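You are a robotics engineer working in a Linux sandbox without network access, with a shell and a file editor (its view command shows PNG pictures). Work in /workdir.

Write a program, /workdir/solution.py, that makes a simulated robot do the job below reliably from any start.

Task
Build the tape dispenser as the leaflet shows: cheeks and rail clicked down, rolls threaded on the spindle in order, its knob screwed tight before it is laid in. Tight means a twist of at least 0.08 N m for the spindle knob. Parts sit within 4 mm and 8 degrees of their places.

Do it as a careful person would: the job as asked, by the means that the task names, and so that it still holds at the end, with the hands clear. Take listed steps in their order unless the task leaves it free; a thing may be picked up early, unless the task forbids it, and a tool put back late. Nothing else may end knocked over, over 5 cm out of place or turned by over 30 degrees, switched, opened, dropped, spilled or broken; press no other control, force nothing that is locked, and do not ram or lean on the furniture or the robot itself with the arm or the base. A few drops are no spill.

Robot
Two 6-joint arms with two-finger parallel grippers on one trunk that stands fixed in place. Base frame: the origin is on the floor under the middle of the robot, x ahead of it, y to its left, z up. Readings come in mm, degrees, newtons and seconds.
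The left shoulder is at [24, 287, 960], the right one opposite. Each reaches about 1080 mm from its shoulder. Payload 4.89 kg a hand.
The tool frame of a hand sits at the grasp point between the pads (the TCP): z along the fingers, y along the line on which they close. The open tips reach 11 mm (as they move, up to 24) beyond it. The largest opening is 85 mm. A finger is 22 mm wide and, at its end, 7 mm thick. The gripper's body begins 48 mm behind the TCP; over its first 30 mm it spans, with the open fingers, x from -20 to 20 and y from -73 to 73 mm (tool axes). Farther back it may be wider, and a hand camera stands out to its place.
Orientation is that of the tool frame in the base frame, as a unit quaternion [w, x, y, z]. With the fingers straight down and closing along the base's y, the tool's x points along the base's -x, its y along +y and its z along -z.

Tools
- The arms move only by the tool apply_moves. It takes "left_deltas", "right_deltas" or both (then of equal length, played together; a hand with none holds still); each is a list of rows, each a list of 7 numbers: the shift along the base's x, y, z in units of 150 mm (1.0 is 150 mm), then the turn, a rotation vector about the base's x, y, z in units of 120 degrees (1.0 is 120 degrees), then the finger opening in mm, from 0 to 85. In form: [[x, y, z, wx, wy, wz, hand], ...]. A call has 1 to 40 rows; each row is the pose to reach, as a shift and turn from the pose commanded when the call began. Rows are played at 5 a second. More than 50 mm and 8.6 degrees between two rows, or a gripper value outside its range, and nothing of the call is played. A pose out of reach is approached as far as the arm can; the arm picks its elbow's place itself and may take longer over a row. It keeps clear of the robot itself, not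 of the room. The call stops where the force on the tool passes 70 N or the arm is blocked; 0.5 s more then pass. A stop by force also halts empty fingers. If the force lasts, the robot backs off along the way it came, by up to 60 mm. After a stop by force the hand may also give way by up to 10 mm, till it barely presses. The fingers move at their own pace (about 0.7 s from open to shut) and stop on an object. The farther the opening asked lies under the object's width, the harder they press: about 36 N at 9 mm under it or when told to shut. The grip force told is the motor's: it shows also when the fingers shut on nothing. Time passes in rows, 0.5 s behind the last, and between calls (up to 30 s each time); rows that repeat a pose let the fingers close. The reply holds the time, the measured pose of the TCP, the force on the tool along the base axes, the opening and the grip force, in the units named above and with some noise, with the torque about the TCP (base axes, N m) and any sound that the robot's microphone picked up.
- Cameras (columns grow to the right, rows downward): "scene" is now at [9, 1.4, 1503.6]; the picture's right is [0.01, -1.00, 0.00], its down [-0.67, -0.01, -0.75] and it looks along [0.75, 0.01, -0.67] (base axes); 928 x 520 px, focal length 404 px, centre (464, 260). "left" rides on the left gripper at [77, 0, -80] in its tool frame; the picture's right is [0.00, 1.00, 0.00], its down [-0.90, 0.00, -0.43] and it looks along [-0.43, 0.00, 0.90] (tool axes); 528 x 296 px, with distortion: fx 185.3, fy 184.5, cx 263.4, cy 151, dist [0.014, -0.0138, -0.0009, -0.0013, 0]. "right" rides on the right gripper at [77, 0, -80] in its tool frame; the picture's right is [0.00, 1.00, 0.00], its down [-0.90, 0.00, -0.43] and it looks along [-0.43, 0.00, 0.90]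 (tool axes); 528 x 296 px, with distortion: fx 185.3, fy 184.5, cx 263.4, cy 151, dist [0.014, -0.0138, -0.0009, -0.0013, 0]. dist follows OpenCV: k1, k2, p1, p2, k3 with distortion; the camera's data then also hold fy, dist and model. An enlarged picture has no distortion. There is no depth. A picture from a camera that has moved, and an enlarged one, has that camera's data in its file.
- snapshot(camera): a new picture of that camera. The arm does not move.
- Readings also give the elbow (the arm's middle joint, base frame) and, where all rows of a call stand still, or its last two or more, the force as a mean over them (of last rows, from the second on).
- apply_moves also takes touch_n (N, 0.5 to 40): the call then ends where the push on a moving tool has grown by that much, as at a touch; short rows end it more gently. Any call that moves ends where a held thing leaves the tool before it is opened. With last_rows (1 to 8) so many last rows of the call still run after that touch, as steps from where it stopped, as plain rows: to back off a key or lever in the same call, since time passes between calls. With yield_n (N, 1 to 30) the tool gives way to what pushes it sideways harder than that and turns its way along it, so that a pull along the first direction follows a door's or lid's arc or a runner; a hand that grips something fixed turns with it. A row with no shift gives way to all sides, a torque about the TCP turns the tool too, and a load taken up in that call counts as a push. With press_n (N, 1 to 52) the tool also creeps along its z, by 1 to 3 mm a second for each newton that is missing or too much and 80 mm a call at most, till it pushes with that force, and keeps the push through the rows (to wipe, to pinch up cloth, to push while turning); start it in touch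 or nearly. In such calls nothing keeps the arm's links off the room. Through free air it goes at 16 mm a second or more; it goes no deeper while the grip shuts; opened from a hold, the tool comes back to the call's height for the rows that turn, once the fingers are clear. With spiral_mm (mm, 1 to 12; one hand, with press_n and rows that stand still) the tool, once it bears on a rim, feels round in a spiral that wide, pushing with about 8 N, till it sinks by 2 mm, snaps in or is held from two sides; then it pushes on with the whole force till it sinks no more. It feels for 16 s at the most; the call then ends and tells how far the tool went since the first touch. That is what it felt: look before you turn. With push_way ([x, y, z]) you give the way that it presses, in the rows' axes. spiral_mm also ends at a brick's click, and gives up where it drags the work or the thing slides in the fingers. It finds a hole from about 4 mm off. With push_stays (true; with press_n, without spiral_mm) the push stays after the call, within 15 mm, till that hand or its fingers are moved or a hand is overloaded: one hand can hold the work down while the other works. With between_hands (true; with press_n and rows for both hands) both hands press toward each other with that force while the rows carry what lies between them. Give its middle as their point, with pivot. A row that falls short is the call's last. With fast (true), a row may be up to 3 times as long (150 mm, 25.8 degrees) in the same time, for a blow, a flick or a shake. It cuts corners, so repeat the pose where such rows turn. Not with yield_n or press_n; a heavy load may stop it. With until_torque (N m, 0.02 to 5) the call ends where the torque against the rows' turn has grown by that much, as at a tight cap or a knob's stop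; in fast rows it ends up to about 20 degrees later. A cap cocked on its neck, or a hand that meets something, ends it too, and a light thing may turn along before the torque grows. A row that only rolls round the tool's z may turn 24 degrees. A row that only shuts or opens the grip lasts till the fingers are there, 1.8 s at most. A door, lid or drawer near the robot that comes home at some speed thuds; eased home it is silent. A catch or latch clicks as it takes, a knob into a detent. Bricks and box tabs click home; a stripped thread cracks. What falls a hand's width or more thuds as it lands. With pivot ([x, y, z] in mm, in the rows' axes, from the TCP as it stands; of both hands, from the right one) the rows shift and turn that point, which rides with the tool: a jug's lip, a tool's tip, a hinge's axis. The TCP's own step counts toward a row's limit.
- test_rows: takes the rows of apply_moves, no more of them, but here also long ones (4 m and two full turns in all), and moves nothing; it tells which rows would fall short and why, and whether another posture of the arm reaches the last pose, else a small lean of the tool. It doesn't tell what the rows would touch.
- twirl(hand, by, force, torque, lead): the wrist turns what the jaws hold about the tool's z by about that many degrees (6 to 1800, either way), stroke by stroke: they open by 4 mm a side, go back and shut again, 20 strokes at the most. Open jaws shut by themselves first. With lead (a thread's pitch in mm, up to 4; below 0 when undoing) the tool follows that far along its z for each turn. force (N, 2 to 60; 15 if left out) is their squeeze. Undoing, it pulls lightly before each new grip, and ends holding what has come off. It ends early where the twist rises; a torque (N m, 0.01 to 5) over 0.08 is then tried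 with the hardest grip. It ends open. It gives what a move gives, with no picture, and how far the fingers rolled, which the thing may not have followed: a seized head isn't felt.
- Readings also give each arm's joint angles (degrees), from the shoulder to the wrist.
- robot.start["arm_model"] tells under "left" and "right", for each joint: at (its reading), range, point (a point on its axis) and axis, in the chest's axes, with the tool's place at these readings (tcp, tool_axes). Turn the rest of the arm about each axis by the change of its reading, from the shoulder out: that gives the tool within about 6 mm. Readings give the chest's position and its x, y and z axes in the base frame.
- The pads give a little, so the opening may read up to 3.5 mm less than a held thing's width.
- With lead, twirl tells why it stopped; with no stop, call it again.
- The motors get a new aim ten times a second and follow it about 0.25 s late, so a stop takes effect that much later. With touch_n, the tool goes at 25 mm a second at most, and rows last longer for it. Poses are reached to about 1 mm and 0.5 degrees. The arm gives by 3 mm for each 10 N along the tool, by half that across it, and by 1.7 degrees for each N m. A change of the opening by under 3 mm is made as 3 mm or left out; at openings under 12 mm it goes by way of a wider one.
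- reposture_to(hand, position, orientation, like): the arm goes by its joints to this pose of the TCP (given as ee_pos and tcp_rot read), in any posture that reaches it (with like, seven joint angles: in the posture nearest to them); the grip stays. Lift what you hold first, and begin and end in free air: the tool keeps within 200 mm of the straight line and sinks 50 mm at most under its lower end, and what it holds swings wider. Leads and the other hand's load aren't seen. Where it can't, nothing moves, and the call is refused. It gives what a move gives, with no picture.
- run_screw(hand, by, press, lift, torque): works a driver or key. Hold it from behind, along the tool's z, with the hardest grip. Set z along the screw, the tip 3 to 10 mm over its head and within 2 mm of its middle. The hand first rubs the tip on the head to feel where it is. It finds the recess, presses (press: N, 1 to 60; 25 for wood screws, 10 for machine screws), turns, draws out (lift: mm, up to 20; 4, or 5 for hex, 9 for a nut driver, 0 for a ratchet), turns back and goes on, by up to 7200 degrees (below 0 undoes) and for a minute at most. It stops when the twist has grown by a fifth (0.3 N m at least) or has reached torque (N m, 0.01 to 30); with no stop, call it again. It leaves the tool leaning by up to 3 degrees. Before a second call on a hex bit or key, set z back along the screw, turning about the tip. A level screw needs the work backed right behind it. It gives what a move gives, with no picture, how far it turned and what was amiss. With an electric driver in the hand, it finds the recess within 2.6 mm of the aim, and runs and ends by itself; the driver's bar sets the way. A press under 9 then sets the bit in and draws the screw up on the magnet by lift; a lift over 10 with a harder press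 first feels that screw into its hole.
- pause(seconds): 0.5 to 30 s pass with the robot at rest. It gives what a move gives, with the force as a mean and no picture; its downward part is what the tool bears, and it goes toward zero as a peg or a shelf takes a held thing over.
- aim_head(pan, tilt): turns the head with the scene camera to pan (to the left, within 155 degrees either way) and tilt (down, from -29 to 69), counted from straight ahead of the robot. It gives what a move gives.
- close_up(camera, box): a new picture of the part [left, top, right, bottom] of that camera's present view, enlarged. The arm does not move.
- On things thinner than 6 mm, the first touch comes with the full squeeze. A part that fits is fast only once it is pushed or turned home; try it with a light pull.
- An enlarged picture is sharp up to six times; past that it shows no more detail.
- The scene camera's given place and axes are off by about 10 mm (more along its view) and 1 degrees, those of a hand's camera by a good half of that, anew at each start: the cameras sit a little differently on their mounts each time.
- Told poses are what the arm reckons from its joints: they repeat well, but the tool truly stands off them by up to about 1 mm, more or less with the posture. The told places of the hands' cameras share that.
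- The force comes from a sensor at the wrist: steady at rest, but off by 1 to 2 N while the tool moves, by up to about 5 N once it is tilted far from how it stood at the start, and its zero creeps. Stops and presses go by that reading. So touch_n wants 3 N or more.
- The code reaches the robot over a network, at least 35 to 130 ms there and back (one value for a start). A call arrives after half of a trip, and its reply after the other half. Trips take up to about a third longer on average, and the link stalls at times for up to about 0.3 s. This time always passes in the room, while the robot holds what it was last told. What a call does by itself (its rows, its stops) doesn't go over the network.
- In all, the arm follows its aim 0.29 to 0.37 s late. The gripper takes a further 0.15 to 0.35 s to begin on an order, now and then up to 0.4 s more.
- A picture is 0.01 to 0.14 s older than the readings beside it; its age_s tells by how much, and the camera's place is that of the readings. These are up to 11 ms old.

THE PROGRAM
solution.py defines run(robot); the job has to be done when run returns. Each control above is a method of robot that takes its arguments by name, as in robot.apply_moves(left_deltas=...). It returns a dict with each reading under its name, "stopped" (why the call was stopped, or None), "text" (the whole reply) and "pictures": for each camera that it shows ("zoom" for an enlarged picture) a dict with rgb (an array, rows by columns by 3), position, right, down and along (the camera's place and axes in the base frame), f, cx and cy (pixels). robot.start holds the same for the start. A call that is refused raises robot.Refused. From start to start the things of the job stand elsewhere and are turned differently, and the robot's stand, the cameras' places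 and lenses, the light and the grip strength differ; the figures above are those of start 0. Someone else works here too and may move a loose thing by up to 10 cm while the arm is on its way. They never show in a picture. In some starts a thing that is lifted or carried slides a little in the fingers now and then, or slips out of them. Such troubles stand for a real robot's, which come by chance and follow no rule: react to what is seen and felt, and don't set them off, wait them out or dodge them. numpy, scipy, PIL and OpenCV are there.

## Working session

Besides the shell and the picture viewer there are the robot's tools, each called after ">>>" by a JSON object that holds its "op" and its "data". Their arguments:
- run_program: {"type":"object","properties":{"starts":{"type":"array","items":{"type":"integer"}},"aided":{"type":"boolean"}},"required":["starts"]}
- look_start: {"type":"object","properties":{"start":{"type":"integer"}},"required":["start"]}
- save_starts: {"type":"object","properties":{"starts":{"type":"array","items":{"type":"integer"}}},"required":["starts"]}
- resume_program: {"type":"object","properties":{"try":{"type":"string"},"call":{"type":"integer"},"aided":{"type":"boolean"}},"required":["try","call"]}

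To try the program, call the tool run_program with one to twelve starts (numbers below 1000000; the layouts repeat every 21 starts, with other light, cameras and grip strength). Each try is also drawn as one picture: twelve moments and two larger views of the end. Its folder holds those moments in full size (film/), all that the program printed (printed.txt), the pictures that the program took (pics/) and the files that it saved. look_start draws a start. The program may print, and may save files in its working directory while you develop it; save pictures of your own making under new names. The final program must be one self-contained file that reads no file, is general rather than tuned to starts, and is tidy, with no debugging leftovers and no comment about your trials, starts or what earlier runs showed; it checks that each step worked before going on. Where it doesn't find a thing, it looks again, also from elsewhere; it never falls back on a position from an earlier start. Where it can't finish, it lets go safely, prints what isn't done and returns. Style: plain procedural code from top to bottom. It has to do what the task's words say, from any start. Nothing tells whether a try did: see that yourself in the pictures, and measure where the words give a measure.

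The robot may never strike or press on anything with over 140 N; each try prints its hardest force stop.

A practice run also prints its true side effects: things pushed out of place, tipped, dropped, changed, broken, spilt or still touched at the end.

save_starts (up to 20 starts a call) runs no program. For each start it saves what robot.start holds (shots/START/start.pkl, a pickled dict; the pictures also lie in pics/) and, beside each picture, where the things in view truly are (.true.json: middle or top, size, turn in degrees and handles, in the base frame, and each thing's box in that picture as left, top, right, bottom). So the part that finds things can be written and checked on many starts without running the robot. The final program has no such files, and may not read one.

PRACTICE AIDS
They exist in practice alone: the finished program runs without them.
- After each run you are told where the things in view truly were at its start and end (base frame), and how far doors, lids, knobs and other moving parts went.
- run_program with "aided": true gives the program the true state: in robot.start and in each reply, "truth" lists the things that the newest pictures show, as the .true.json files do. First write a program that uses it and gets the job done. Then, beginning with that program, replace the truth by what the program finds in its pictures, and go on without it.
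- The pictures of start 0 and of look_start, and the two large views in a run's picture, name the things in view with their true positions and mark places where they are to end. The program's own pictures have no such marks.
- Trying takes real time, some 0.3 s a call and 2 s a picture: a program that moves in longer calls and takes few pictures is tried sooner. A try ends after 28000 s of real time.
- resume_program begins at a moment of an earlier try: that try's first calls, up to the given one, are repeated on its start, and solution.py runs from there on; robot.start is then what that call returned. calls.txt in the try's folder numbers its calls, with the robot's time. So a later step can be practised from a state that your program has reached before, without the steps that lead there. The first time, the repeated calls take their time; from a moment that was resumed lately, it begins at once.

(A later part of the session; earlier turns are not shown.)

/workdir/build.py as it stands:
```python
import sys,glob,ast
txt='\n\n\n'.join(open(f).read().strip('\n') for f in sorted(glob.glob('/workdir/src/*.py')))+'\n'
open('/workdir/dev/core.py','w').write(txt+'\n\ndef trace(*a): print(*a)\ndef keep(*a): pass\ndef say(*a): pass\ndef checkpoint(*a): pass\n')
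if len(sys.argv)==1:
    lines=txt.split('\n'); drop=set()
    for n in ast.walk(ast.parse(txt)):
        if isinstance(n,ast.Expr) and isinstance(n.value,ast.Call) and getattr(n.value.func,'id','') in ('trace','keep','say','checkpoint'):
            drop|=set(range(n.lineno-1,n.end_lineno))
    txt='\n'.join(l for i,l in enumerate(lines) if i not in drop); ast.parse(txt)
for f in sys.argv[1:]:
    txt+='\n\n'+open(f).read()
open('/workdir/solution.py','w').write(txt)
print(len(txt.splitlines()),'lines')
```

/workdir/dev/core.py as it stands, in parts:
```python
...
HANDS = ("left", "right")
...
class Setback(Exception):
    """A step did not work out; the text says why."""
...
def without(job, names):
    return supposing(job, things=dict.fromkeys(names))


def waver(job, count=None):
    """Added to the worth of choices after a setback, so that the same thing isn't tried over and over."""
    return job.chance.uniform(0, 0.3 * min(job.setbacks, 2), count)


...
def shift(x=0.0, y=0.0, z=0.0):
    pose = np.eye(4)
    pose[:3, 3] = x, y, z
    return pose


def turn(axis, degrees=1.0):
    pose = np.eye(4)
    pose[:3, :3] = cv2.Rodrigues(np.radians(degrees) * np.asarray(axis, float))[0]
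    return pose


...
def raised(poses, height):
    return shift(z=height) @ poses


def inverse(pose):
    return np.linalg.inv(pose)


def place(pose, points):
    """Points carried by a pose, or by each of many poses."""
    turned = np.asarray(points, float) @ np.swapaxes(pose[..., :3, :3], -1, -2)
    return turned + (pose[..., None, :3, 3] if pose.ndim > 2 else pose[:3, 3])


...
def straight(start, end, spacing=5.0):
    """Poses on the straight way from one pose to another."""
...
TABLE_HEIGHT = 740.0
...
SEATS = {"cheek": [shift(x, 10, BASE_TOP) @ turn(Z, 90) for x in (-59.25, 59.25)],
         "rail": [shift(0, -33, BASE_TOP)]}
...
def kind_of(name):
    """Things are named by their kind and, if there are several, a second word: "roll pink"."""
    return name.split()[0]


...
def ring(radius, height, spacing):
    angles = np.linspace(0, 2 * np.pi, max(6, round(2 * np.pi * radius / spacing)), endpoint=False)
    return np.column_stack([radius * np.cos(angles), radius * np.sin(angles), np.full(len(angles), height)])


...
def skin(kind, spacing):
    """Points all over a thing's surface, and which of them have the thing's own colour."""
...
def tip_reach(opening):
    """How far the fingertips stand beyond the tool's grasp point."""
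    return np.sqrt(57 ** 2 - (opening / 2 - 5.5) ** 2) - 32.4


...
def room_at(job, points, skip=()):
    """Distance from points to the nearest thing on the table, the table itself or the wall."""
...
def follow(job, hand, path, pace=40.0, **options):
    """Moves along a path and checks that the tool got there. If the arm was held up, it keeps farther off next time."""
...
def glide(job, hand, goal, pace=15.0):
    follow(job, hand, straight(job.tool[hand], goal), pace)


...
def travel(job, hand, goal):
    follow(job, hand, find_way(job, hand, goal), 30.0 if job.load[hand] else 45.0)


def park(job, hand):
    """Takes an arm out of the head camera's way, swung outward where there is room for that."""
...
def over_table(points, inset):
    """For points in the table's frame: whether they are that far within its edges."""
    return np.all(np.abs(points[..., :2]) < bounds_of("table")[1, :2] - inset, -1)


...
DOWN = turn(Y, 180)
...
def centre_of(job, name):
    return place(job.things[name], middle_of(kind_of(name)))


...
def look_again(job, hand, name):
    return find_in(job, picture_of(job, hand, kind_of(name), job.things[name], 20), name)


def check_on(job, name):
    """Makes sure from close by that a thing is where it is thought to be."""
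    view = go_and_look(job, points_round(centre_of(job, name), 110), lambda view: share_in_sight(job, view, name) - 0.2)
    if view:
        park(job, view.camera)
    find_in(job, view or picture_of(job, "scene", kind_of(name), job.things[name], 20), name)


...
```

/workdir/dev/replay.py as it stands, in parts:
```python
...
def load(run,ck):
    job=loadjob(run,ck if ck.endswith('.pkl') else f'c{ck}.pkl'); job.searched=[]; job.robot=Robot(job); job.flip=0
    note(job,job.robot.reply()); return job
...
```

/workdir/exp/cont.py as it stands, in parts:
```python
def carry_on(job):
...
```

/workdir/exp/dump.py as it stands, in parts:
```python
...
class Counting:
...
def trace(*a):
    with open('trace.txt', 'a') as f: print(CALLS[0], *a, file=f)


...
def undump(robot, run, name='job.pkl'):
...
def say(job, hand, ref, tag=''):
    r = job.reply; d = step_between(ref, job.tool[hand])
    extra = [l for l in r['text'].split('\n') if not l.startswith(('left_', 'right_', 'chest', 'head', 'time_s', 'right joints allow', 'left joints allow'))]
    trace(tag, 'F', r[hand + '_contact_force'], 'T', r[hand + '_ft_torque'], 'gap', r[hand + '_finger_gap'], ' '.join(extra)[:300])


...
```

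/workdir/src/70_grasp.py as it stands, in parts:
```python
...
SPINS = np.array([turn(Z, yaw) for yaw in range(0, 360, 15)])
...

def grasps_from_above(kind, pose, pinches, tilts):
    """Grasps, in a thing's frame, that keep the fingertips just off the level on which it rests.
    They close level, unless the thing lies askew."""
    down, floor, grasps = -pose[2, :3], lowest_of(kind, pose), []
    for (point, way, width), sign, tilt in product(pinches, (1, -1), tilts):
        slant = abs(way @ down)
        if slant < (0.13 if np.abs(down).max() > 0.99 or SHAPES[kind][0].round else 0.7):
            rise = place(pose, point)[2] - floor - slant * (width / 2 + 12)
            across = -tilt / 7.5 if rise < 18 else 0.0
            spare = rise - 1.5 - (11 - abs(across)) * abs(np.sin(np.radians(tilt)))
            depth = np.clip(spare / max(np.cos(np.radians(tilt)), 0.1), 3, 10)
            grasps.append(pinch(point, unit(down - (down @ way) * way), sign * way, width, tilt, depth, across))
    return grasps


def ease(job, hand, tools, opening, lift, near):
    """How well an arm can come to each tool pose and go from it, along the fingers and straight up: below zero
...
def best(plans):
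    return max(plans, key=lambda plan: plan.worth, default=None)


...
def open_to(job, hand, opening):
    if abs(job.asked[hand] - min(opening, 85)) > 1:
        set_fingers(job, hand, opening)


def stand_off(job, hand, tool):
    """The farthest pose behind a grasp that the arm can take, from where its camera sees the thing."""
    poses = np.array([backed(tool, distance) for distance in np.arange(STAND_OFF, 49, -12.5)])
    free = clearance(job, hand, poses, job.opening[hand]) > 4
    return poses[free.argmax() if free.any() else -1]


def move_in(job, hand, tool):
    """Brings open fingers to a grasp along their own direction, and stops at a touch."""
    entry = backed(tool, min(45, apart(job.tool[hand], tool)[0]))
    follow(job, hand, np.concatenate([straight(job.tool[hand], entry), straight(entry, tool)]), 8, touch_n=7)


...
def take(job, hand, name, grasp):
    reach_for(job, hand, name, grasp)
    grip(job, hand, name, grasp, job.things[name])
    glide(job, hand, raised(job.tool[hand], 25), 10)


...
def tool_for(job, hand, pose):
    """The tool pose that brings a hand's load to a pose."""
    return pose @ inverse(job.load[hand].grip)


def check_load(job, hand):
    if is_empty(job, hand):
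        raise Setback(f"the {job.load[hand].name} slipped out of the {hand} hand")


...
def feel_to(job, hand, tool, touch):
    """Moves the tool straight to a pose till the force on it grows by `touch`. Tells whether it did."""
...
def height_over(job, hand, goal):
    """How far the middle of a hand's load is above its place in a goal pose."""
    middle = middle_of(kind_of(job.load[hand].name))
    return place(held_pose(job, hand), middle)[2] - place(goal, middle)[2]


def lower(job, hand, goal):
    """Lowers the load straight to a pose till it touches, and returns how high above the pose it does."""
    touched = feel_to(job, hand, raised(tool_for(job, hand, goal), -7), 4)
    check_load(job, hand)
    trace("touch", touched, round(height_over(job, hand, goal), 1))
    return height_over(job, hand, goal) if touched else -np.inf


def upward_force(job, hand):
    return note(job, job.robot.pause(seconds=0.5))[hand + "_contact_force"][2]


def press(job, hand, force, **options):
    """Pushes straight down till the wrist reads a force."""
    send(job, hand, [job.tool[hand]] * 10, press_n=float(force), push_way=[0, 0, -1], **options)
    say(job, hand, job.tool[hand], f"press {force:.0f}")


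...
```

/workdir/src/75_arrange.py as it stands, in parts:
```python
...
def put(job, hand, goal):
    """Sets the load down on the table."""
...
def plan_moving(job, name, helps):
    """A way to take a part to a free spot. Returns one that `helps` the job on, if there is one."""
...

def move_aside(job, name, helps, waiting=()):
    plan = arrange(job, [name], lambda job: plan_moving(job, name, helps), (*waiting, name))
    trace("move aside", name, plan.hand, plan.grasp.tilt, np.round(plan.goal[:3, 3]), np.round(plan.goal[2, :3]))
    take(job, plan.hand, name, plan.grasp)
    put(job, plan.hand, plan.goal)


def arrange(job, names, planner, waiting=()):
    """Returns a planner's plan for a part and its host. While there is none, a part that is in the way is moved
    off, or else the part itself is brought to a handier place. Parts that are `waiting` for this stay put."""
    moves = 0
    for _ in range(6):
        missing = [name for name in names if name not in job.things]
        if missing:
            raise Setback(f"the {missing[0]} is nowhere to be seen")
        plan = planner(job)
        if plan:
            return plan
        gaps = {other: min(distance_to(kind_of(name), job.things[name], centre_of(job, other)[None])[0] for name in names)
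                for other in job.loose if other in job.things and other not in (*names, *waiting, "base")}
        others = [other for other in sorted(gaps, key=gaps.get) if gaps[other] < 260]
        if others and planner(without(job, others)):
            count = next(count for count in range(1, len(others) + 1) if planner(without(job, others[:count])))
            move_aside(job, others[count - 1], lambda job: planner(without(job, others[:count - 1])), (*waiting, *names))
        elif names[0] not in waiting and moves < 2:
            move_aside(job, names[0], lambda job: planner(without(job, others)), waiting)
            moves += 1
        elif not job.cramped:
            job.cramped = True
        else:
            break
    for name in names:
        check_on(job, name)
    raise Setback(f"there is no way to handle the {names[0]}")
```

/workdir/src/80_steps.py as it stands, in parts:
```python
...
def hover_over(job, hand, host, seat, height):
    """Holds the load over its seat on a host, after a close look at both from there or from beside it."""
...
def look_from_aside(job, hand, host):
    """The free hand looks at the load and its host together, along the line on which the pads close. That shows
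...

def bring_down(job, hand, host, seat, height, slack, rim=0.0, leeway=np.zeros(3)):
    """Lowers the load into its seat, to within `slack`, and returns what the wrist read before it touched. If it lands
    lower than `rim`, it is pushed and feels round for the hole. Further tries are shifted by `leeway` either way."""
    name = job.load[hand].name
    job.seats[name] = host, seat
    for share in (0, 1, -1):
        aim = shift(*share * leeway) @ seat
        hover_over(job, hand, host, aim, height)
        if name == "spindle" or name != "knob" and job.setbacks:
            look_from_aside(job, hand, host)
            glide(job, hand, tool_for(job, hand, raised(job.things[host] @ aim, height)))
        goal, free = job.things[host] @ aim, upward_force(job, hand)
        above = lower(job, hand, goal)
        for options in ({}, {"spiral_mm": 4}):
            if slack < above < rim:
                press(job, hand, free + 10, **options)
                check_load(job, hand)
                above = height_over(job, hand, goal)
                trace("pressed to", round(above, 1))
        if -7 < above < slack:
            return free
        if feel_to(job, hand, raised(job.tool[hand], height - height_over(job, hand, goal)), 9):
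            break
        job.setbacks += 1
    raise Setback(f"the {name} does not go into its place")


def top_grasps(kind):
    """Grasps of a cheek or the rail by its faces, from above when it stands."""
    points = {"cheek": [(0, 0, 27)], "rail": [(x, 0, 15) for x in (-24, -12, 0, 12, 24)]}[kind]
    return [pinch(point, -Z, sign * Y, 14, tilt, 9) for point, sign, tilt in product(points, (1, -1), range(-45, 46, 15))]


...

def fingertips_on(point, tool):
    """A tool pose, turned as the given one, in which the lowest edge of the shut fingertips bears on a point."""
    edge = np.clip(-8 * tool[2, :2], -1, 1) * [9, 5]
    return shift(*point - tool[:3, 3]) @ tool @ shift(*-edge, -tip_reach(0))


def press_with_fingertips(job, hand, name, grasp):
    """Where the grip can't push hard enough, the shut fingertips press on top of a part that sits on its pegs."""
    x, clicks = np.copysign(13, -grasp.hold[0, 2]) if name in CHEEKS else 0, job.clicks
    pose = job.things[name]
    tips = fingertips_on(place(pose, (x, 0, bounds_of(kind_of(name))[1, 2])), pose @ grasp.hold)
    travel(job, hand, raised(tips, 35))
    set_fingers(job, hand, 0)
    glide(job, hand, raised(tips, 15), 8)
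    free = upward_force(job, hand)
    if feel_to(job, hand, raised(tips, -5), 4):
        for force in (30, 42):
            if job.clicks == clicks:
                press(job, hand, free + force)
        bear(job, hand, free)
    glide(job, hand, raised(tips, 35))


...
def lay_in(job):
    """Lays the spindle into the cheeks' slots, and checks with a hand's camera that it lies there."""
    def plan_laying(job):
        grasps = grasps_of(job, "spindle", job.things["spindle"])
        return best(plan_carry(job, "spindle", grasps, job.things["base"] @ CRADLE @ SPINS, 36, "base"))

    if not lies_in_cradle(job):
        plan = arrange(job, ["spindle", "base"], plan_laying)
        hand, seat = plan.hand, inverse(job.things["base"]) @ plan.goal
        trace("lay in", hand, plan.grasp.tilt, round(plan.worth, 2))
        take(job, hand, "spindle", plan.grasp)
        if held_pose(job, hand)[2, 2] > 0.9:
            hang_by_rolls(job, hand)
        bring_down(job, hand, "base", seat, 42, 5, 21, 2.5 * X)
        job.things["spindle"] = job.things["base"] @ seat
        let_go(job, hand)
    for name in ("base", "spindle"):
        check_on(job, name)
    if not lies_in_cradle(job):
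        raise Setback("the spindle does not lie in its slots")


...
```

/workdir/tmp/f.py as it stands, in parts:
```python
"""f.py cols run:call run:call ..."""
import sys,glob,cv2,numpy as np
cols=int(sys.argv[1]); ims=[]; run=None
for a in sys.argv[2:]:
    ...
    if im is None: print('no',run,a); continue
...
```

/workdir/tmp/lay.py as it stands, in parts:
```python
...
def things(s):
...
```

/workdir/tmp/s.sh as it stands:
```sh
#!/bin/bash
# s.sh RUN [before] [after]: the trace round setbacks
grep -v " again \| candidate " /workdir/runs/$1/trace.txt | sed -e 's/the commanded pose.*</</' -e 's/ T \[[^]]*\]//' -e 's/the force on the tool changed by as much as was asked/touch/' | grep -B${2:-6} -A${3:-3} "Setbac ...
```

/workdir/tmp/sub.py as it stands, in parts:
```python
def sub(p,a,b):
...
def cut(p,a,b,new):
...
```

>>> {"op": "run_program", "data": {"starts": [0,2,13,6,8,7]}}

```text
start 0: the program ran to its end; ended at 1103 s after 376 calls; force stops 0; side effects: none; picture: runs/034_start0/film.png
truly, at the start (base frame, mm): dispenser base middle [968.0, 4.0, 755.0], turned -85.0 degrees; tape spindle middle [859.0, 18.0, 809.0], turned -135.0 degrees; pink tape roll middle [912.0, -177.0, 747.0], turned 11.0 degrees; orange tape roll middle [845.0, -69.0, 747.0], turned -108.0 degrees; yellow tape roll middle [940.0, -280.0, 747.0], turned 46.0 degrees; green tape roll middle [759.0, -73.0, 747.0], turned 88.0 degrees; teal tape roll middle [731.0, -243.0, 747.0], turned 18.0 degrees; purple tape roll middle [773.0, -157.0, 747.0], turned -5.0 degrees; dispenser cheek middle [823.0, 139.0, 747.0], turned 111.0 degrees; dispenser cheek middle [770.0, 38.0, 747.0], turned -143.0 degrees; tape rail middle [966.0, 326.0, 747.0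], turned 169.0 degrees; spindle knob middle [730.0, 123.0, 756.0], turned -52.0 degrees; green ink cartridge middle [755.0, 350.0, 775.0], turned -180.0 degrees; red pen barrel middle [805.0, 350.0, 805.0], turned 180.0 degrees; red ink cartridge middle [755.0, 400.0, 775.0], turned -180.0 degrees; blue pen barrel middle [805.0, 400.0, 805.0], turned 180.0 degrees
truly, at the end (base frame, mm): dispenser base middle [927.0, 14.0, 755.0], turned -86.0 degrees; tape spindle middle [936.0, 25.0, 797.0], turned 4.0 degrees; pink tape roll middle [934.0, 54.0, 796.0], turned -176.0 degrees; orange tape roll middle [935.0, 38.0, 796.0], turned -176.0 degrees; yellow tape roll middle [936.0, 23.0, 796.0], turned -176.0 degrees; green tape roll middle [937.0, 6.0, 796.0], turned 4.0 degrees; teal tape roll middle [938.0, -9.0, 796.0], turned -176.0 degrees; purple tape roll middle [940.0, -24.0, 796.0], turned -176.0 degrees; dispenser cheek middle [941.0, -44.0, 787.0], turned 94.0 degrees; dispenser cheek middle [933.0, 74.0, 787.0], turned 95.0 degrees; tape rail middle [894.0, 12.0, 773.0], turned -86.0 degrees; spindle knob middle [941.0, -48.0, 797.0], turned -176.0 degrees
The tape dispenser is built.

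start 2: the program ran to its end; ended at 368 s after 127 calls; force stops 0; side effects: none; picture: runs/034_start2/film.png
truly, at the start (base frame, mm): dispenser base middle [845.0, -63.0, 755.0], turned 82.0 degrees; tape spindle middle [746.0, -85.0, 809.0], turned 82.0 degrees; pink tape roll middle [1002.0, -243.0, 747.0], turned 35.0 degrees; orange tape roll middle [735.0, 34.0, 747.0], turned -97.0 degrees; yellow tape roll middle [854.0, -236.0, 747.0], turned 73.0 degrees; green tape roll middle [686.0, 137.0, 747.0], turned 39.0 degrees; teal tape roll middle [750.0, -229.0, 747.0], turned 14.0 degrees; purple tape roll middle [672.0, -213.0, 747.0], turned -109.0 degrees; dispenser cheek middle [1044.0, 264.0, 747.0], turned 72.0 degrees; dispenser cheek middle [733.0, 256.0, 747.0], turned -1.0 degrees; tape rail middle [868.0, 183.0, 747.0], turned 109.0 degrees; spindle knob middle [744.0, -157.0, 756.0], turned 40.0 degrees; green ink cartridge middle [705.0, 350.0, 775.0], turned 180.0 degrees; red pen barrel middle [755.0, 350.0, 805.0], turned 180.0 degrees; red ink cartridge middle [705.0, 400.0, 775.0], turned 180.0 degrees; blue pen barrel middle [755.0, 400.0, 805.0], turned 180.0 degrees
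truly, at the end (base frame, mm): dispenser base middle [845.0, -63.0, 755.0], turned 82.0 degrees; tape spindle middle [746.0, -85.0, 809.0], turned 82.0 degrees; pink tape roll middle [1002.0, -243.0, 747.0], turned 35.0 degrees; orange tape roll middle [735.0, 34.0, 747.0], turned -97.0 degrees; yellow tape roll middle [854.0, -236.0, 747.0], turned 73.0 degrees; green tape roll middle [686.0, 137.0, 747.0], turned 39.0 degrees; teal tape roll middle [750.0, -229.0, 747.0], turned 14.0 degrees; purple tape roll middle [672.0, -213.0, 747.0], turned -109.0 degrees; dispenser cheek middle [1044.0, 264.0, 747.0], turned 72.0 degrees; dispenser cheek middle [843.0, -3.0, 787.0], turned 82.0 degrees; tape rail middle [868.0, 183.0, 747.0], turned 109.0 degrees; spindle knob middle [744.0, -157.0, 756.0], turned 40.0 degrees; green ink cartridge middle [705.0, 350.0, 775.0], turned 180.0 degrees
Setback: the cheek one is not where it was.
Setback: there is no way to handle the cheek two.
Setback: there is no way to handle the cheek two.
Setback: there is no way to handle the cheek two.
Setback: there is no way to handle the cheek two.
Setback: there is no way to handle the cheek two.
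Not done: click cheek two down, click rail down, thread roll pink on, thread roll orange on, thread roll yellow on, thread roll green on, thread roll teal on, thread roll purple on, screw the knob tight, lay the spindle in.

start 13: the program ran to its end; ended at 1167 s after 387 calls; force stops 0; side effects: none; picture: runs/034_start13/film.png
truly, at the start (base frame, mm): dispenser base middle [636.0, 66.0, 755.0], turned 46.0 degrees; tape spindle middle [450.0, 129.0, 809.0], turned 138.0 degrees; pink tape roll middle [517.0, -110.0, 747.0], turned -50.0 degrees; orange tape roll middle [366.0, -72.0, 747.0], turned 88.0 degrees; yellow tape roll middle [408.0, -140.0, 747.0], turned 48.0 degrees; green tape roll middle [320.0, -13.0, 747.0], turned -156.0 degrees; teal tape roll middle [536.0, -228.0, 747.0], turned 60.0 degrees; purple tape roll middle [788.0, 173.0, 747.0], turned -16.0 degrees; dispenser cheek middle [470.0, 37.0, 747.0], turned -145.0 degrees; dispenser cheek middle [571.0, 223.0, 747.0], turned 127.0 degrees; tape rail middle [670.0, 236.0, 747.0], turned 45.0 degrees; spindle knob middle [441.0, -42.0, 756.0], turned -135.0 degrees; red pen barrel middle [781.0, 350.0, 805.0], turned 135.0 degrees; leaflet middle [768.0, -97.0, 873.0], turned -135.0 degrees; blue pen barrel middle [817.0, 385.0, 805.0], turned 135.0 degrees; green ink cartridge middle [746.0, 385.0, 775.0], turned 135.0 degrees
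truly, at the end (base frame, mm): dispenser base middle [636.0, 65.0, 755.0], turned 46.0 degrees; tape spindle middle [622.0, 64.0, 797.0], turned -44.0 degrees; pink tape roll middle [602.0, 43.0, 796.0], turned 136.0 degrees; orange tape roll middle [613.0, 54.0, 796.0], turned -44.0 degrees; yellow tape roll middle [625.0, 67.0, 796.0], turned 136.0 degrees; green tape roll middle [636.0, 77.0, 796.0], turned -45.0 degrees; teal tape roll middle [646.0, 88.0, 796.0], turned -44.0 degrees; purple tape roll middle [657.0, 99.0, 796.0], turned 136.0 degrees; dispenser cheek middle [588.0, 30.0, 787.0], turned -135.0 degrees; dispenser cheek middle [671.0, 114.0, 787.0], turned -134.0 degrees; tape rail middle [660.0, 42.0, 773.0], turned 46.0 degrees; spindle knob middle [674.0, 116.0, 797.0], turned -44.0 degrees
Setback: the left arm was stopped: stopped in row 9 (left hand): the held thing left the tool; the commanded pose is now the measured one.
Setback: the left arm was stopped: stopped in row 14 (left hand): the held thing left the tool; the commanded pose is now the measured one.
The tape dispenser is built.

start 6: the program ran to its end; ended at 1261 s after 419 calls; force stops 0; side effects: none; picture: runs/034_start6/film.png
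truly, at the start (base frame, mm): dispenser base middle [671.0, -1.0, 755.0], turned -136.0 degrees; tape spindle middle [785.0, 122.0, 809.0], turned -61.0 degrees; pink tape roll middle [374.0, 37.0, 747.0], turned -136.0 degrees; orange tape roll middle [366.0, -44.0, 747.0], turned 37.0 degrees; yellow tape roll middle [505.0, -182.0, 747.0], turned 92.0 degrees; green tape roll middle [509.0, -47.0, 747.0], turned 150.0 degrees; teal tape roll middle [470.0, 56.0, 747.0], turned -8.0 degrees; purple tape roll middle [564.0, -140.0, 747.0], turned 141.0 degrees; dispenser cheek middle [886.0, 197.0, 747.0], turned 44.0 degrees; dispenser cheek middle [523.0, 195.0, 747.0], turned 169.0 degrees; tape rail middle [575.0, 47.0, 747.0], turned 48.0 degrees; spindle knob middle [623.0, 156.0, 756.0], turned -26.0 degrees; red pen barrel middle [781.0, 350.0, 805.0], turned 135.0 degrees; green ink cartridge middle [746.0, 385.0, 775.0], turned 135.0 degrees; blue pen barrel middle [817.0, 385.0, 805.0], turned 135.0 degrees; leaflet middle [773.0, -123.0, 873.0], turned -135.0 degrees
truly, at the end (base frame, mm): dispenser base middle [671.0, -1.0, 755.0], turned -137.0 degrees; tape spindle middle [685.0, -1.0, 797.0], turned -47.0 degrees; pink tape roll middle [706.0, 19.0, 796.0], turned -47.0 degrees; orange tape roll middle [695.0, 8.0, 796.0], turned 133.0 degrees; yellow tape roll middle [684.0, -2.0, 796.0], turned 133.0 degrees; green tape roll middle [671.0, -14.0, 796.0], turned 133.0 degrees; teal tape roll middle [660.0, -24.0, 796.0], turned 134.0 degrees; purple tape roll middle [649.0, -35.0, 796.0], turned -47.0 degrees; dispenser cheek middle [721.0, 32.0, 787.0], turned 44.0 degrees; dispenser cheek middle [635.0, -49.0, 787.0], turned 44.0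 degrees; tape rail middle [648.0, 23.0, 773.0], turned -137.0 degrees; spindle knob middle [632.0, -51.0, 797.0], turned 134.0 degrees
Setback: the right arm was stopped: stopped in row 11 (right hand): the held thing left the tool; the commanded pose is now the measured one.
Setback: the spindle does not go into its place.
The tape dispenser is built.

start 8: the program ran to its end; ended at 1112 s after 381 calls; force stops 0; side effects: none; picture: runs/034_start8/film.png
truly, at the start (base frame, mm): dispenser base middle [920.0, -77.0, 755.0], turned -87.0 degrees; tape spindle middle [681.0, -278.0, 809.0], turned 89.0 degrees; pink tape roll middle [812.0, -335.0, 747.0], turned 89.0 degrees; orange tape roll middle [701.0, -351.0, 747.0], turned 152.0 degrees; yellow tape roll middle [774.0, -133.0, 747.0], turned -83.0 degrees; green tape roll middle [769.0, -242.0, 747.0], turned -19.0 degrees; teal tape roll middle [785.0, -62.0, 747.0], turned 60.0 degrees; purple tape roll middle [910.0, -307.0, 747.0], turned -178.0 degrees; dispenser cheek middle [782.0, 30.0, 747.0], turned -173.0 degrees; dispenser cheek middle [893.0, 228.0, 747.0], turned 179.0 degrees; tape rail middle [915.0, 92.0, 747.0], turned -112.0 degrees; spindle knob middle [688.0, 4.0, 756.0], turned 41.0 degrees; red pen barrel middle [755.0, 250.0, 805.0], turned 180.0 degrees; green ink cartridge middle [705.0, 250.0, 775.0], turned -180.0 degrees; blue pen barrel middle [755.0, 300.0, 805.0], turned 180.0 degrees; red ink cartridge middle [705.0, 300.0, 775.0], turned -180.0 degrees
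truly, at the end (base frame, mm): dispenser base middle [920.0, -76.0, 755.0], turned -88.0 degrees; tape spindle middle [930.0, -67.0, 797.0], turned 2.0 degrees; pink tape roll middle [929.0, -38.0, 796.0], turned -178.0 degrees; orange tape roll middle [929.0, -53.0, 796.0], turned -178.0 degrees; yellow tape roll middle [930.0, -70.0, 796.0], turned 7.0 degrees; green tape roll middle [930.0, -85.0, 796.0], turned 2.0 degrees; teal tape roll middle [931.0, -101.0, 796.0], turned 2.0 degrees; purple tape roll middle [931.0, -116.0, 796.0], turned -178.0 degrees; dispenser cheek middle [933.0, -135.0, 787.0], turned 92.0 degrees; dispenser cheek middle [928.0, -17.0, 787.0], turned 92.0 degrees; tape rail middle [887.0, -78.0, 773.0], turned -88.0 degrees; spindle knob middle [932.0, -140.0, 797.0], turned -178.0 degrees; blue ink cartridge middle [705.0, 350.0, 775.0], turned -180.0 degrees; red ink cartridge middle [705.0, 300.0, 775.0], turned -180.0 degrees
Setback: the cheek two is not where it was.
Setback: the knob does not get tight.
The tape dispenser is built.

start 7: the program ran to its end; ended at 991 s after 336 calls; force stops 0; side effects: none; picture: runs/034_start7/film.png
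truly, at the start (base frame, mm): dispenser base middle [905.0, -117.0, 755.0], turned -93.0 degrees; tape spindle middle [781.0, -301.0, 809.0], turned 154.0 degrees; pink tape roll middle [730.0, -186.0, 747.0], turned -121.0 degrees; orange tape roll middle [780.0, -91.0, 747.0], turned 145.0 degrees; yellow tape roll middle [903.0, -283.0, 747.0], turned -4.0 degrees; green tape roll middle [854.0, -352.0, 747.0], turned 108.0 degrees; teal tape roll middle [812.0, -181.0, 747.0], turned 96.0 degrees; purple tape roll middle [802.0, 41.0, 747.0], turned -31.0 degrees; dispenser cheek middle [713.0, 23.0, 747.0], turned -73.0 degrees; dispenser cheek middle [790.0, 138.0, 747.0], turned 139.0 degrees; tape rail middle [893.0, 103.0, 747.0], turned -29.0 degrees; spindle knob middle [979.0, 189.0, 756.0], turned 100.0 degrees; red pen barrel middle [755.0, 250.0, 805.0], turned 180.0 degrees; green ink cartridge middle [705.0, 250.0, 775.0], turned 180.0 degrees; blue pen barrel middle [755.0, 300.0, 805.0], turned 180.0 degrees; red ink cartridge middle [705.0, 300.0, 775.0], turned 180.0 degrees
truly, at the end (base frame, mm): dispenser base middle [905.0, -117.0, 755.0], turned -93.0 degrees; tape spindle middle [915.0, -107.0, 797.0], turned -3.0 degrees; pink tape roll middle [916.0, -79.0, 796.0], turned -3.0 degrees; orange tape roll middle [916.0, -94.0, 796.0], turned -3.0 degrees; yellow tape roll middle [915.0, -110.0, 796.0], turned 177.0 degrees; green tape roll middle [914.0, -125.0, 796.0], turned -4.0 degrees; teal tape roll middle [913.0, -141.0, 796.0], turned 177.0 degrees; purple tape roll middle [912.0, -156.0, 796.0], turned 177.0 degrees; dispenser cheek middle [911.0, -176.0, 787.0], turned 86.0 degrees; dispenser cheek middle [918.0, -59.0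, 787.0], turned 87.0 degrees; tape rail middle [872.0, -115.0, 773.0], turned -93.0 degrees; spindle knob middle [911.0, -180.0, 797.0], turned -3.0 degrees; blue ink cartridge middle [705.0, 350.0, 775.0], turned 180.0 degrees; red ink cartridge middle [705.0, 300.0, 775.0], turned 180.0 degrees
The tape dispenser is built.
```

```bash
cd /workdir; tmp/s.sh 034_start6 26 22 | tail -n 52; echo; tmp/s.sh 034_start8 9 12; echo;  tmp/s.sh 034_start2 4 3 | head -30; grep -h aside runs/034*/trace.txt | grep -v move
```

```text
283 ===== thread roll purple on robot time 697.5 cpu 133
287 knob left -66 0.66
290 look knob [ 1.9 -0.3] [0.76 0.8 ] 0.39
292 look knob [ 0.9 -0.6] [0.68 0.8 ] 0.41
298 look spindle [-2.3  0.4] [0.01 0.8 ] 0.3
300 look spindle [-0.8  0.5] [0.04 0.8 ] 0.22
303 press 21 F [-2.4, -1.3, 20.1] gap 43.6 
305 in hand knob left 0.56 36.0 [ 0.  -0.4 -1.1  0.2]
306 look spindle [ 0.7 -0.1] [0.79 0.8 ] 0.17
309 touch True 7.9
310 twirl F [-1.1, 0.6, 0.8] gap 52.0 fingers rolled: 1050.0 strokes: 7
311 twirl F [-0.7, 0.7, 1.6] gap 52.4 fingers rolled: 900.0 strokes: 6
312 twirl F [-0.5, 0.6, 1.4] gap 53.3 fingers rolled: 211.0 strokes: 4 stopped: the twist at the wrist rose to the torque asked for
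319 ===== screw the knob tight robot time 931.7 cpu 140
324 cradle [[36.5, -251.0, 61.8], [-82.0, -251.0, -56.7]]
324 lay in right 45 0.7
326 look spindle [-0.5  0.9] [0.77 0.8 ] 0.37
328 look spindle [ 1.5 -0. ] [0.8 0.8] 0.1
331 Setback the right arm was stopped: stopped in row 11 (right hand): the held thing left the tool; < lay_in bring_down hover_over travel follow
343 found spindle [601. 197. 762.] 0.23
344 cradle [[34.5, -218.7, -13.1], [34.5, -312.2, -58.8]]
344 lay in left 15 1.21
347 look spindle [ 1.5 -2. ] [0.81 0.82] 0.31
349 look spindle [ 0.3 -0.1] [0.76 0.8 ] 0.27
353 in hand spindle left 0.43 43.6 [ 1.4 -1.1 -2.5  2.1]
354 look base [1.1 0.2] [0.77 0.8 ] 0.35
358 in hand spindle right 0.42 43.6 [ 1.1  1.2  2.3 -2.2]
358 aside [-3.4 -1.7  0. ] [ 1.4  1.4 -2.6] -0.69
362 touch True 32.8
365 in hand spindle left 0.45 43.6 [ 1.3 -0.4 -0.7  0.2]
366 look base [2.  0.2] [0.8  0.81] 0.32
370 touch True 33.1
373 in hand spindle left 0.46 43.6 [ 1.7  0.3 -0.7  1.4]
374 look base [1.9 0.7] [0.77 0.81] 0.35
378 touch True 31.4
379 Setback the spindle does not go into its place < lay_in bring_down
384 in hand spindle left 0.52 43.6 [-1.5  0.7 -3.  -1.9]
386 touch True -1.4
392 cradle [[36.5, -253.2, -20.5], [-82.0, -253.2, -139.0]]
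392 lay in right 45 0.78
395 look spindle [-5.4 -1.1] [0.91 0.93] 0.29
397 look spindle [-0.  -0.3] [0.8 0.8] 0.12
401 in hand spindle right 0.48 43.9 [-9.   1.6  8.6 -0.5]
402 look base [-2.  -1.8] [0.3  0.81] 0.33
406 in hand spindle left 0.5 43.9 [-4.7  1.9  2.8  0.8]
406 aside [0.1 2.9 0. ] [2.7 1.9 1.6] -0.94
410 touch True 2.2
415 look base [0.7 0.9] [0.79 0.8 ] 0.35
418 look spindle [0.7 1.4] [0.79 0.8 ] 0.28
418 cradle [[0.0, 0.1, -0.5], [0.0, 0.2, -0.5]]
418 ===== lay the spindle in robot time 1258.0 cpu 318
419 ===== end robot time 1261.2 cpu 319

59 pressed to 10.3
60 press 10 F [1.5, 1.1, 2.8] gap 14.0 the right tool went since the first touch: [-0.3, 0.7, -9.1] stopped in row 10 (right hand): it sank and bears again, or is held from two sides; the co
60 pressed to 1.2
61 press 14 F [-2.7, -0.7, 14.7] gap 14.0 
62 press 19 F [-1.3, -0.9, 19.5] gap 14.0 heard: snap
69 look base [-1.7 -0.2] [0.19 0.8 ] 0.31
69 ===== click cheek one down robot time 220.7 cpu 79
73 cheek two right -15 0.86
76 look cheek two [ 1.7 -0.4] [0.74 0.8 ] 0.43
78 Setback the cheek two is not where it was < mount set_on_pegs take reach_for look_again find_in
90 found cheek two [856.  11. 747.] 0.54
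91 cheek two right -15 1.04
93 look cheek two [ 1.5 -0.8] [0.79 0.8 ] 0.52
95 look cheek two [ 0.6 -0.2] [0.74 0.8 ] 0.49
101 in hand cheek two left right 0.65 54.0 [ 0.5 -0.4 -0.3 -0.1]
108 in hand cheek two right 0.6 14.0 [ 2.9  0.2  3.2 -1.2]
109 look base [0.8 0.9] [0.71 0.8 ] 0.36
113 in hand cheek two left 0.68 14.0 [-1.2  0.1  1.2 -0.1]
113 aside [1.3 0.1 0. ] [ 0.3  0.  -0.9] -0.98
117 touch True 2.4
118 press 14 F [-2.8, -1.0, 13.6] gap 14.0 
119 press 19 F [-4.9, 0.3, 20.1] gap 14.0 heard: snap
--
305 pressed to 13.3
306 press 10 F [0.8, -1.4, 8.2] gap 35.1 the right tool went since the first touch: [-0.4, 0.7, -0.1]
306 pressed to 13.3
309 in hand knob right 0.54 35.1 [ 1.3 -0.4  4.7  1.8]
310 look spindle [ 0.7 -0. ] [0.78 0.8 ] 0.33
313 touch True 8.7
314 twirl F [-0.1, 0.5, -0.4] gap 51.9 fingers rolled: 1050.0 strokes: 7
315 twirl F [0.3, 0.2, -0.5] gap 51.9 fingers rolled: 900.0 strokes: 6
316 twirl F [0.0, 0.4, -0.7] gap 0.0 fingers rolled: 0.0 strokes: 0 stopped: the jaws are shut, and hold nothing
324 Setback the knob does not get tight < screw_knob
331 knob right -66 0.46
334 look spindle [2.4 0.1] [0.01 0.8 ] 0.29
336 look spindle [0.8 0.1] [0.06 0.8 ] 0.21
339 press 22 F [-3.3, -1.7, 23.3] gap 43.5 
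341 twirl F [-0.1, 0.2, -0.8] gap 51.9 fingers rolled: 203.0 strokes: 4 stopped: the twist at the wrist rose to the torque asked for
349 ===== screw the knob tight robot time 1028.9 cpu 165
354 cradle [[36.5, -256.3, 250.8], [-82.0, -256.3, 132.3]]
354 lay in right -45 0.71
357 look spindle [-0.9  0.8] [0.11 0.8 ] 0.33
359 look spindle [-2.   0.3] [0.01 0.8 ] 0.39
363 in hand spindle right 0.55 44.0 [ 0.   0.2 -1.3  0.6]
364 look base [1.1 0.6] [0.77 0.8 ] 0.34

33 comfort 1.0
33 ===== have the base within reach robot time 140.2 cpu 80
36 cheek one right 30 0.4
39 look cheek one [ 0.2 -0.2] [0.79 0.8 ] 0.54
41 Setback the cheek one is not where it was < mount set_on_pegs take reach_for look_again find_in
53 found cheek one [648. 269. 747.] 0.65
54 cheek one right -15 1.07
57 look cheek one [-0.2 -0.1] [0.45 0.8 ] 0.61
--
84 press 19 F [-5.1, -1.4, 17.3] gap 13.9 heard: snap
91 look base [-0.5  0.3] [0.65 0.8 ] 0.31
91 ===== click cheek one down robot time 295.9 cpu 123
98 look cheek two [0.1 0. ] [0.67 0.8 ] 0.58
98 Setback there is no way to handle the cheek two < mount set_on_pegs arrange move_aside arrange
105 look cheek two [-0.5  0.2] [0.22 0.8 ] 0.64
105 Setback there is no way to handle the cheek two < mount set_on_pegs arrange move_aside arrange
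112 look cheek two [-0.   0.1] [0.67 0.8 ] 0.42
112 Setback there is no way to handle the cheek two < mount set_on_pegs arrange move_aside arrange
119 look cheek two [ 0.  -0.2] [0.67 0.8 ] 0.57
119 Setback there is no way to handle the cheek two < mount set_on_pegs arrange move_aside arrange
126 look cheek two [ 0. -0.] [0.5 0.8] 0.6
126 Setback there is no way to handle the cheek two < mount set_on_pegs arrange move_aside arrange
127 ===== end robot time 368.4 cpu 137
363 aside [-1.6  0.4  0. ] [-0.1  1.8 -1.3] 0.95
103 aside [-0.6 -0.2  0. ] [-0.3  0.2 -0.2] 0.97
374 aside [-0.4 -0.3  0. ] [-0.8 -0.6  0.7] -0.69
78 aside [ 0.4 -0.4  0. ] [-0.2  0.  -0.6] -0.99
358 aside [-3.4 -1.7  0. ] [ 1.4  1.4 -2.6] -0.69
406 aside [0.1 2.9 0. ] [2.7 1.9 1.6] -0.94
323 aside [-1.1  0.3  0. ] [ 0.2  3.8 -1.2] -0.89
113 aside [1.3 0.1 0. ] [ 0.3  0.  -0.9] -0.98
368 aside [-0.5  1.2  0. ] [-0.   0.1 -1.6] 0.85
```

```bash
cd /workdir && python tmp/f.py 3 034s6:326 328 347 353 354 357 358 365 366 397 401 406; ls runs/034_start6/fit_03[56]*; awk '$1>=292 && $1<=306' runs/034_start8/trace.txt | grep -v again | cut -c1-170; grep -h "spindle\|touch" runs/034_start7/trace.txt | tail -n 9 | cut -c1-120
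```

```text
runs/034_start6/fit_0353.jpg
runs/034_start6/fit_0354.jpg
runs/034_start6/fit_0357.jpg
runs/034_start6/fit_0358.jpg
runs/034_start6/fit_0365.jpg
runs/034_start6/fit_0366.jpg
293 look spindle [ 0.5 -1.2] [0.01 0.8 ] 0.37
295 look spindle [-0.9  0.1] [0.02 0.8 ] 0.22
298 press 21 F [-4.3, -1.3, 21.8] T [0.18, 0.17, 0.26] gap 43.5 
300 in hand knob right 0.57 35.1 [1.5 0.3 1.5 0.3]
301 look spindle [-0.9  0.8] [0.79 0.8 ] 0.25
304 touch True 13.3
305 press 10 F [-1.4, -0.2, 7.3] T [0.05, 0.14, 0.0] gap 35.1 
305 pressed to 13.3
306 press 10 F [0.8, -1.4, 8.2] T [-0.1, -0.01, -0.02] gap 35.1 the right tool went since the first touch: [-0.4, 0.7, -0.1]
306 pressed to 13.3
312 look spindle [-1.2  1. ] [0.69 0.8 ] 0.36
314 again spindle right 0.54 0.29
314 look spindle [-0.9  0. ] [0.76 0.8 ] 0.29
318 in hand spindle right 0.5 43.7 [ 2.5  0.4 -2.4  9.5]
323 in hand spindle left 0.52 43.7 [-2.   1.3  3.5 -7.1]
327 touch True -0.5
335 again spindle right 0.51 0.32
335 look spindle [-1.8 -0.1] [0.68 0.8 ] 0.32
335 ===== lay the spindle in robot time 987.8 cpu 143
```

View /workdir/tmp/m.png

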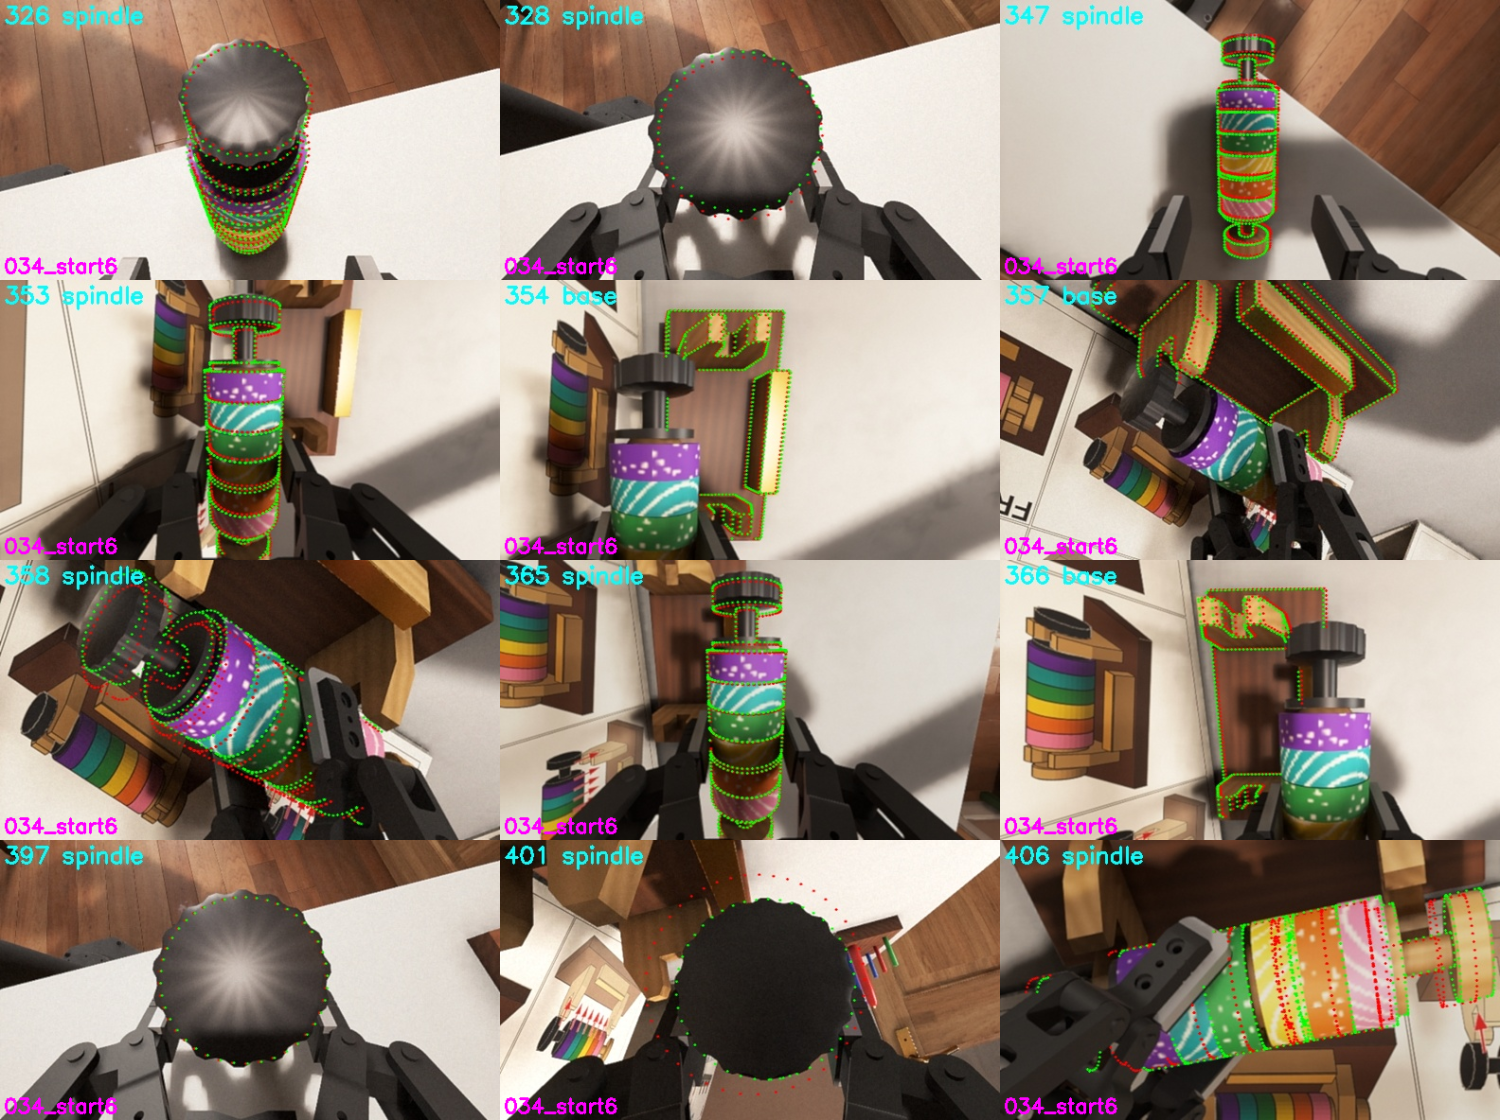

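```bash
cd /workdir && cat > tmp/p1.py <<'E'
import sys; sys.path.insert(0,'/workdir/tmp')
from sub import *
S='src/80_steps.py'; A='src/75_arrange.py'; G='src/70_grasp.py'
cut(S,'def bring_down','def top_grasps','''def bring_down(job, hand, host, seat, height, slack, rim=0.0, shifts=(0,)):
    """Lowers the load into its seat, to within `slack`, and returns what the wrist read before it touched. If it
    lands lower than `rim`, it is pushed and feels round for the hole. It is tried at `shifts` along the host's x."""
    name = job.load[hand].name
    job.seats[name] = host, seat
    for _ in range(3):
        hover_over(job, hand, host, seat, height)
        if name == "spindle" or name != "knob" and job.setbacks:
            look_from_aside(job, hand, host)
        for goal in [job.things[host] @ shift(along) @ seat for along in shifts]:
            glide(job, hand, tool_for(job, hand, raised(goal, height)))
            free = upward_force(job, hand)
            above = lower(job, hand, goal)
            for options in ({}, {"spiral_mm": 4}):
                if slack < above < rim:
                    press(job, hand, free + 10, **options)
                    check_load(job, hand)
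                    above = height_over(job, hand, goal)
                    trace("pressed to", round(above, 1))
            if -7 < above < slack:
                return free
            if feel_to(job, hand, raised(job.tool[hand], height - height_over(job, hand, goal)), 9):
                raise Setback(f"the {name} is stuck")
        job.setbacks += 1
    raise Setback(f"the {name} does not go into its place")


''')
sub(S,'42, 5, 21, 2.5 * X)','42, 5, 21, (0, 3, -3, 6, -6))')
cut(S,'def fingertips_on','def press_with_fingertips','')
sub(G,'''def grasps_from_above(''','''def fingertips_on(point, tool):
    """A tool pose, turned as the given one, in which the lowest edge of the shut fingertips bears on a point."""
    edge = np.clip(-8 * tool[2, :2], -1, 1) * [9, 5]
    return shift(*point - tool[:3, 3]) @ tool @ shift(*-edge, -tip_reach(0))


def grasps_from_above(''')
cut(A,'def move_aside','def arrange','''def plan_drawing_out(job, name):
    """How the shut fingertips, laid on top of a cheek or the rail, can draw it to a more open place; None if not."""
    pose, kind, gone = job.things[name], kind_of(name), without(job, [name])
    points = place(pose, skin(kind, 9.0)[0])
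    if kind not in SEATS or points[:, 2].max() > TABLE_HEIGHT + 26:
        return None
    top, plans = np.append(centre_of(job, name)[:2], points[:, 2].max()), []
    tips = np.array([fingertips_on(top, spin @ turn(Y, tilt) @ DOWN) for spin in SPINS for tilt in range(-50, 51, 25)])
    starts = {hand: ease(job, hand, raised(tips, 3), 0, 30, (name, "table")) for hand in HANDS}
    for move in np.vstack([ring(60, 0, 25), ring(100, 0, 30)]):
        rooms = [room_at(gone, points + share * move, ("table",)).min() for share in np.linspace(0, 1, 8)]
        if min(rooms) > min(rooms[0], 6) - 1 and over_table(place(inverse(job.things["table"]), top + move), 70):
            for hand in HANDS:
                ratings = np.minimum(starts[hand], ease(gone, hand, shift(*move + 3 * Z) @ tips, 0, 30, ("table",)))
                worth = ratings.max() + (min(rooms[-1], 60) - np.linalg.norm((top + move)[:2]) / 3) / 60 + waver(job)
                if ratings.max() > 0:
                    plans.append(SimpleNamespace(hand=hand, tips=tips[ratings.argmax()], move=shift(*move), worth=worth))
    return best(plans)


def draw_out(job, name, plan):
    hand, hold = plan.hand, inverse(job.things[name]) @ plan.tips
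    trace("move: draw out", name, hand, np.round(plan.move[:2, 3]), np.round(plan.tips[:3, 2], 2))
    open_to(job, hand, 0)
    travel(job, hand, stand_off(job, hand, plan.tips))
    look_again(job, hand, name)
    tips = job.things[name] @ hold
    move_in(job, hand, raised(tips, 8))
    free = upward_force(job, hand)
    if not feel_to(job, hand, raised(tips, -5), 4):
        raise Setback(f"the fingertips missed the {name}")
    follow(job, hand, straight(job.tool[hand], plan.move @ job.tool[hand]), 5, press_n=max(free + 6, 1), push_way=[0, 0, -1])
    say(job, hand, job.tool[hand], "drawn")
    job.things[name] = plan.move @ job.things[name]
    glide(job, hand, raised(job.tool[hand], 30))
    open_to(job, hand, 60)
    check_on(job, name)
    park(job, hand)


def move_aside(job, name, helps, waiting=()):
    """Carries a part to a free spot, or draws it out if the fingers can't get round it."""
    plan = arrange(job, [name], lambda job: plan_moving(job, name, helps) or plan_drawing_out(job, name), (*waiting, name))
    if hasattr(plan, "tips"):
        return draw_out(job, name, plan)
    trace("move aside", name, plan.hand, plan.grasp.tilt, np.round(plan.goal[:3, 3]), np.round(plan.goal[2, :3]))
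    take(job, plan.hand, name, plan.grasp)
    put(job, plan.hand, plan.goal)


''')
E
python tmp/p1.py && python build.py exp/dump.py; export OMP_NUM_THREADS=1; time python dev/replay.py 034_start2 91 2; cat exp/e.py exp/cont.py
```

```text
2436 lines
    move: draw out cheek two left [-99.  15.] [ 0.37 -0.21 -0.91]
two R 0 0.51 | rail R 0 0.85


def run(robot):
    job = undump(Counting(robot), '029_start19', 'end.pkl')
    job.last_seen['rail'] = centre_of(job, 'rail')
    carry_on(job)


def carry_on(job):
    left = [s for s in STEPS[1:] if s[1] in (lay_in, draw_base) or (s[2] if len(s) > 2 else 'knob') in job.loose]
    while left and persist(job, *left[0][1:]):
        checkpoint(job, left[0][0])
        left.pop(0)
    persist(job, free_hands)
    print("Not done: " + ", ".join(title for title, *_ in left) + "." if left else "built")
    checkpoint(job, "end")
real	0m4.953s
user	0m4.662s
sys	0m0.141s
```

```bash
cd /workdir && sed -i 's/def carry_on(job):/def carry_on(job, count=99):/; s/in job.loose\]$/in job.loose][:count]/' exp/cont.py && cat > exp/e.py <<'E'


def run(robot):
    job = undump(Counting(robot), '034_start2', 'c91.pkl')
    carry_on(job, 2)
E
python build.py exp/dump.py exp/cont.py exp/e.py
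```

```text
2455 lines
```

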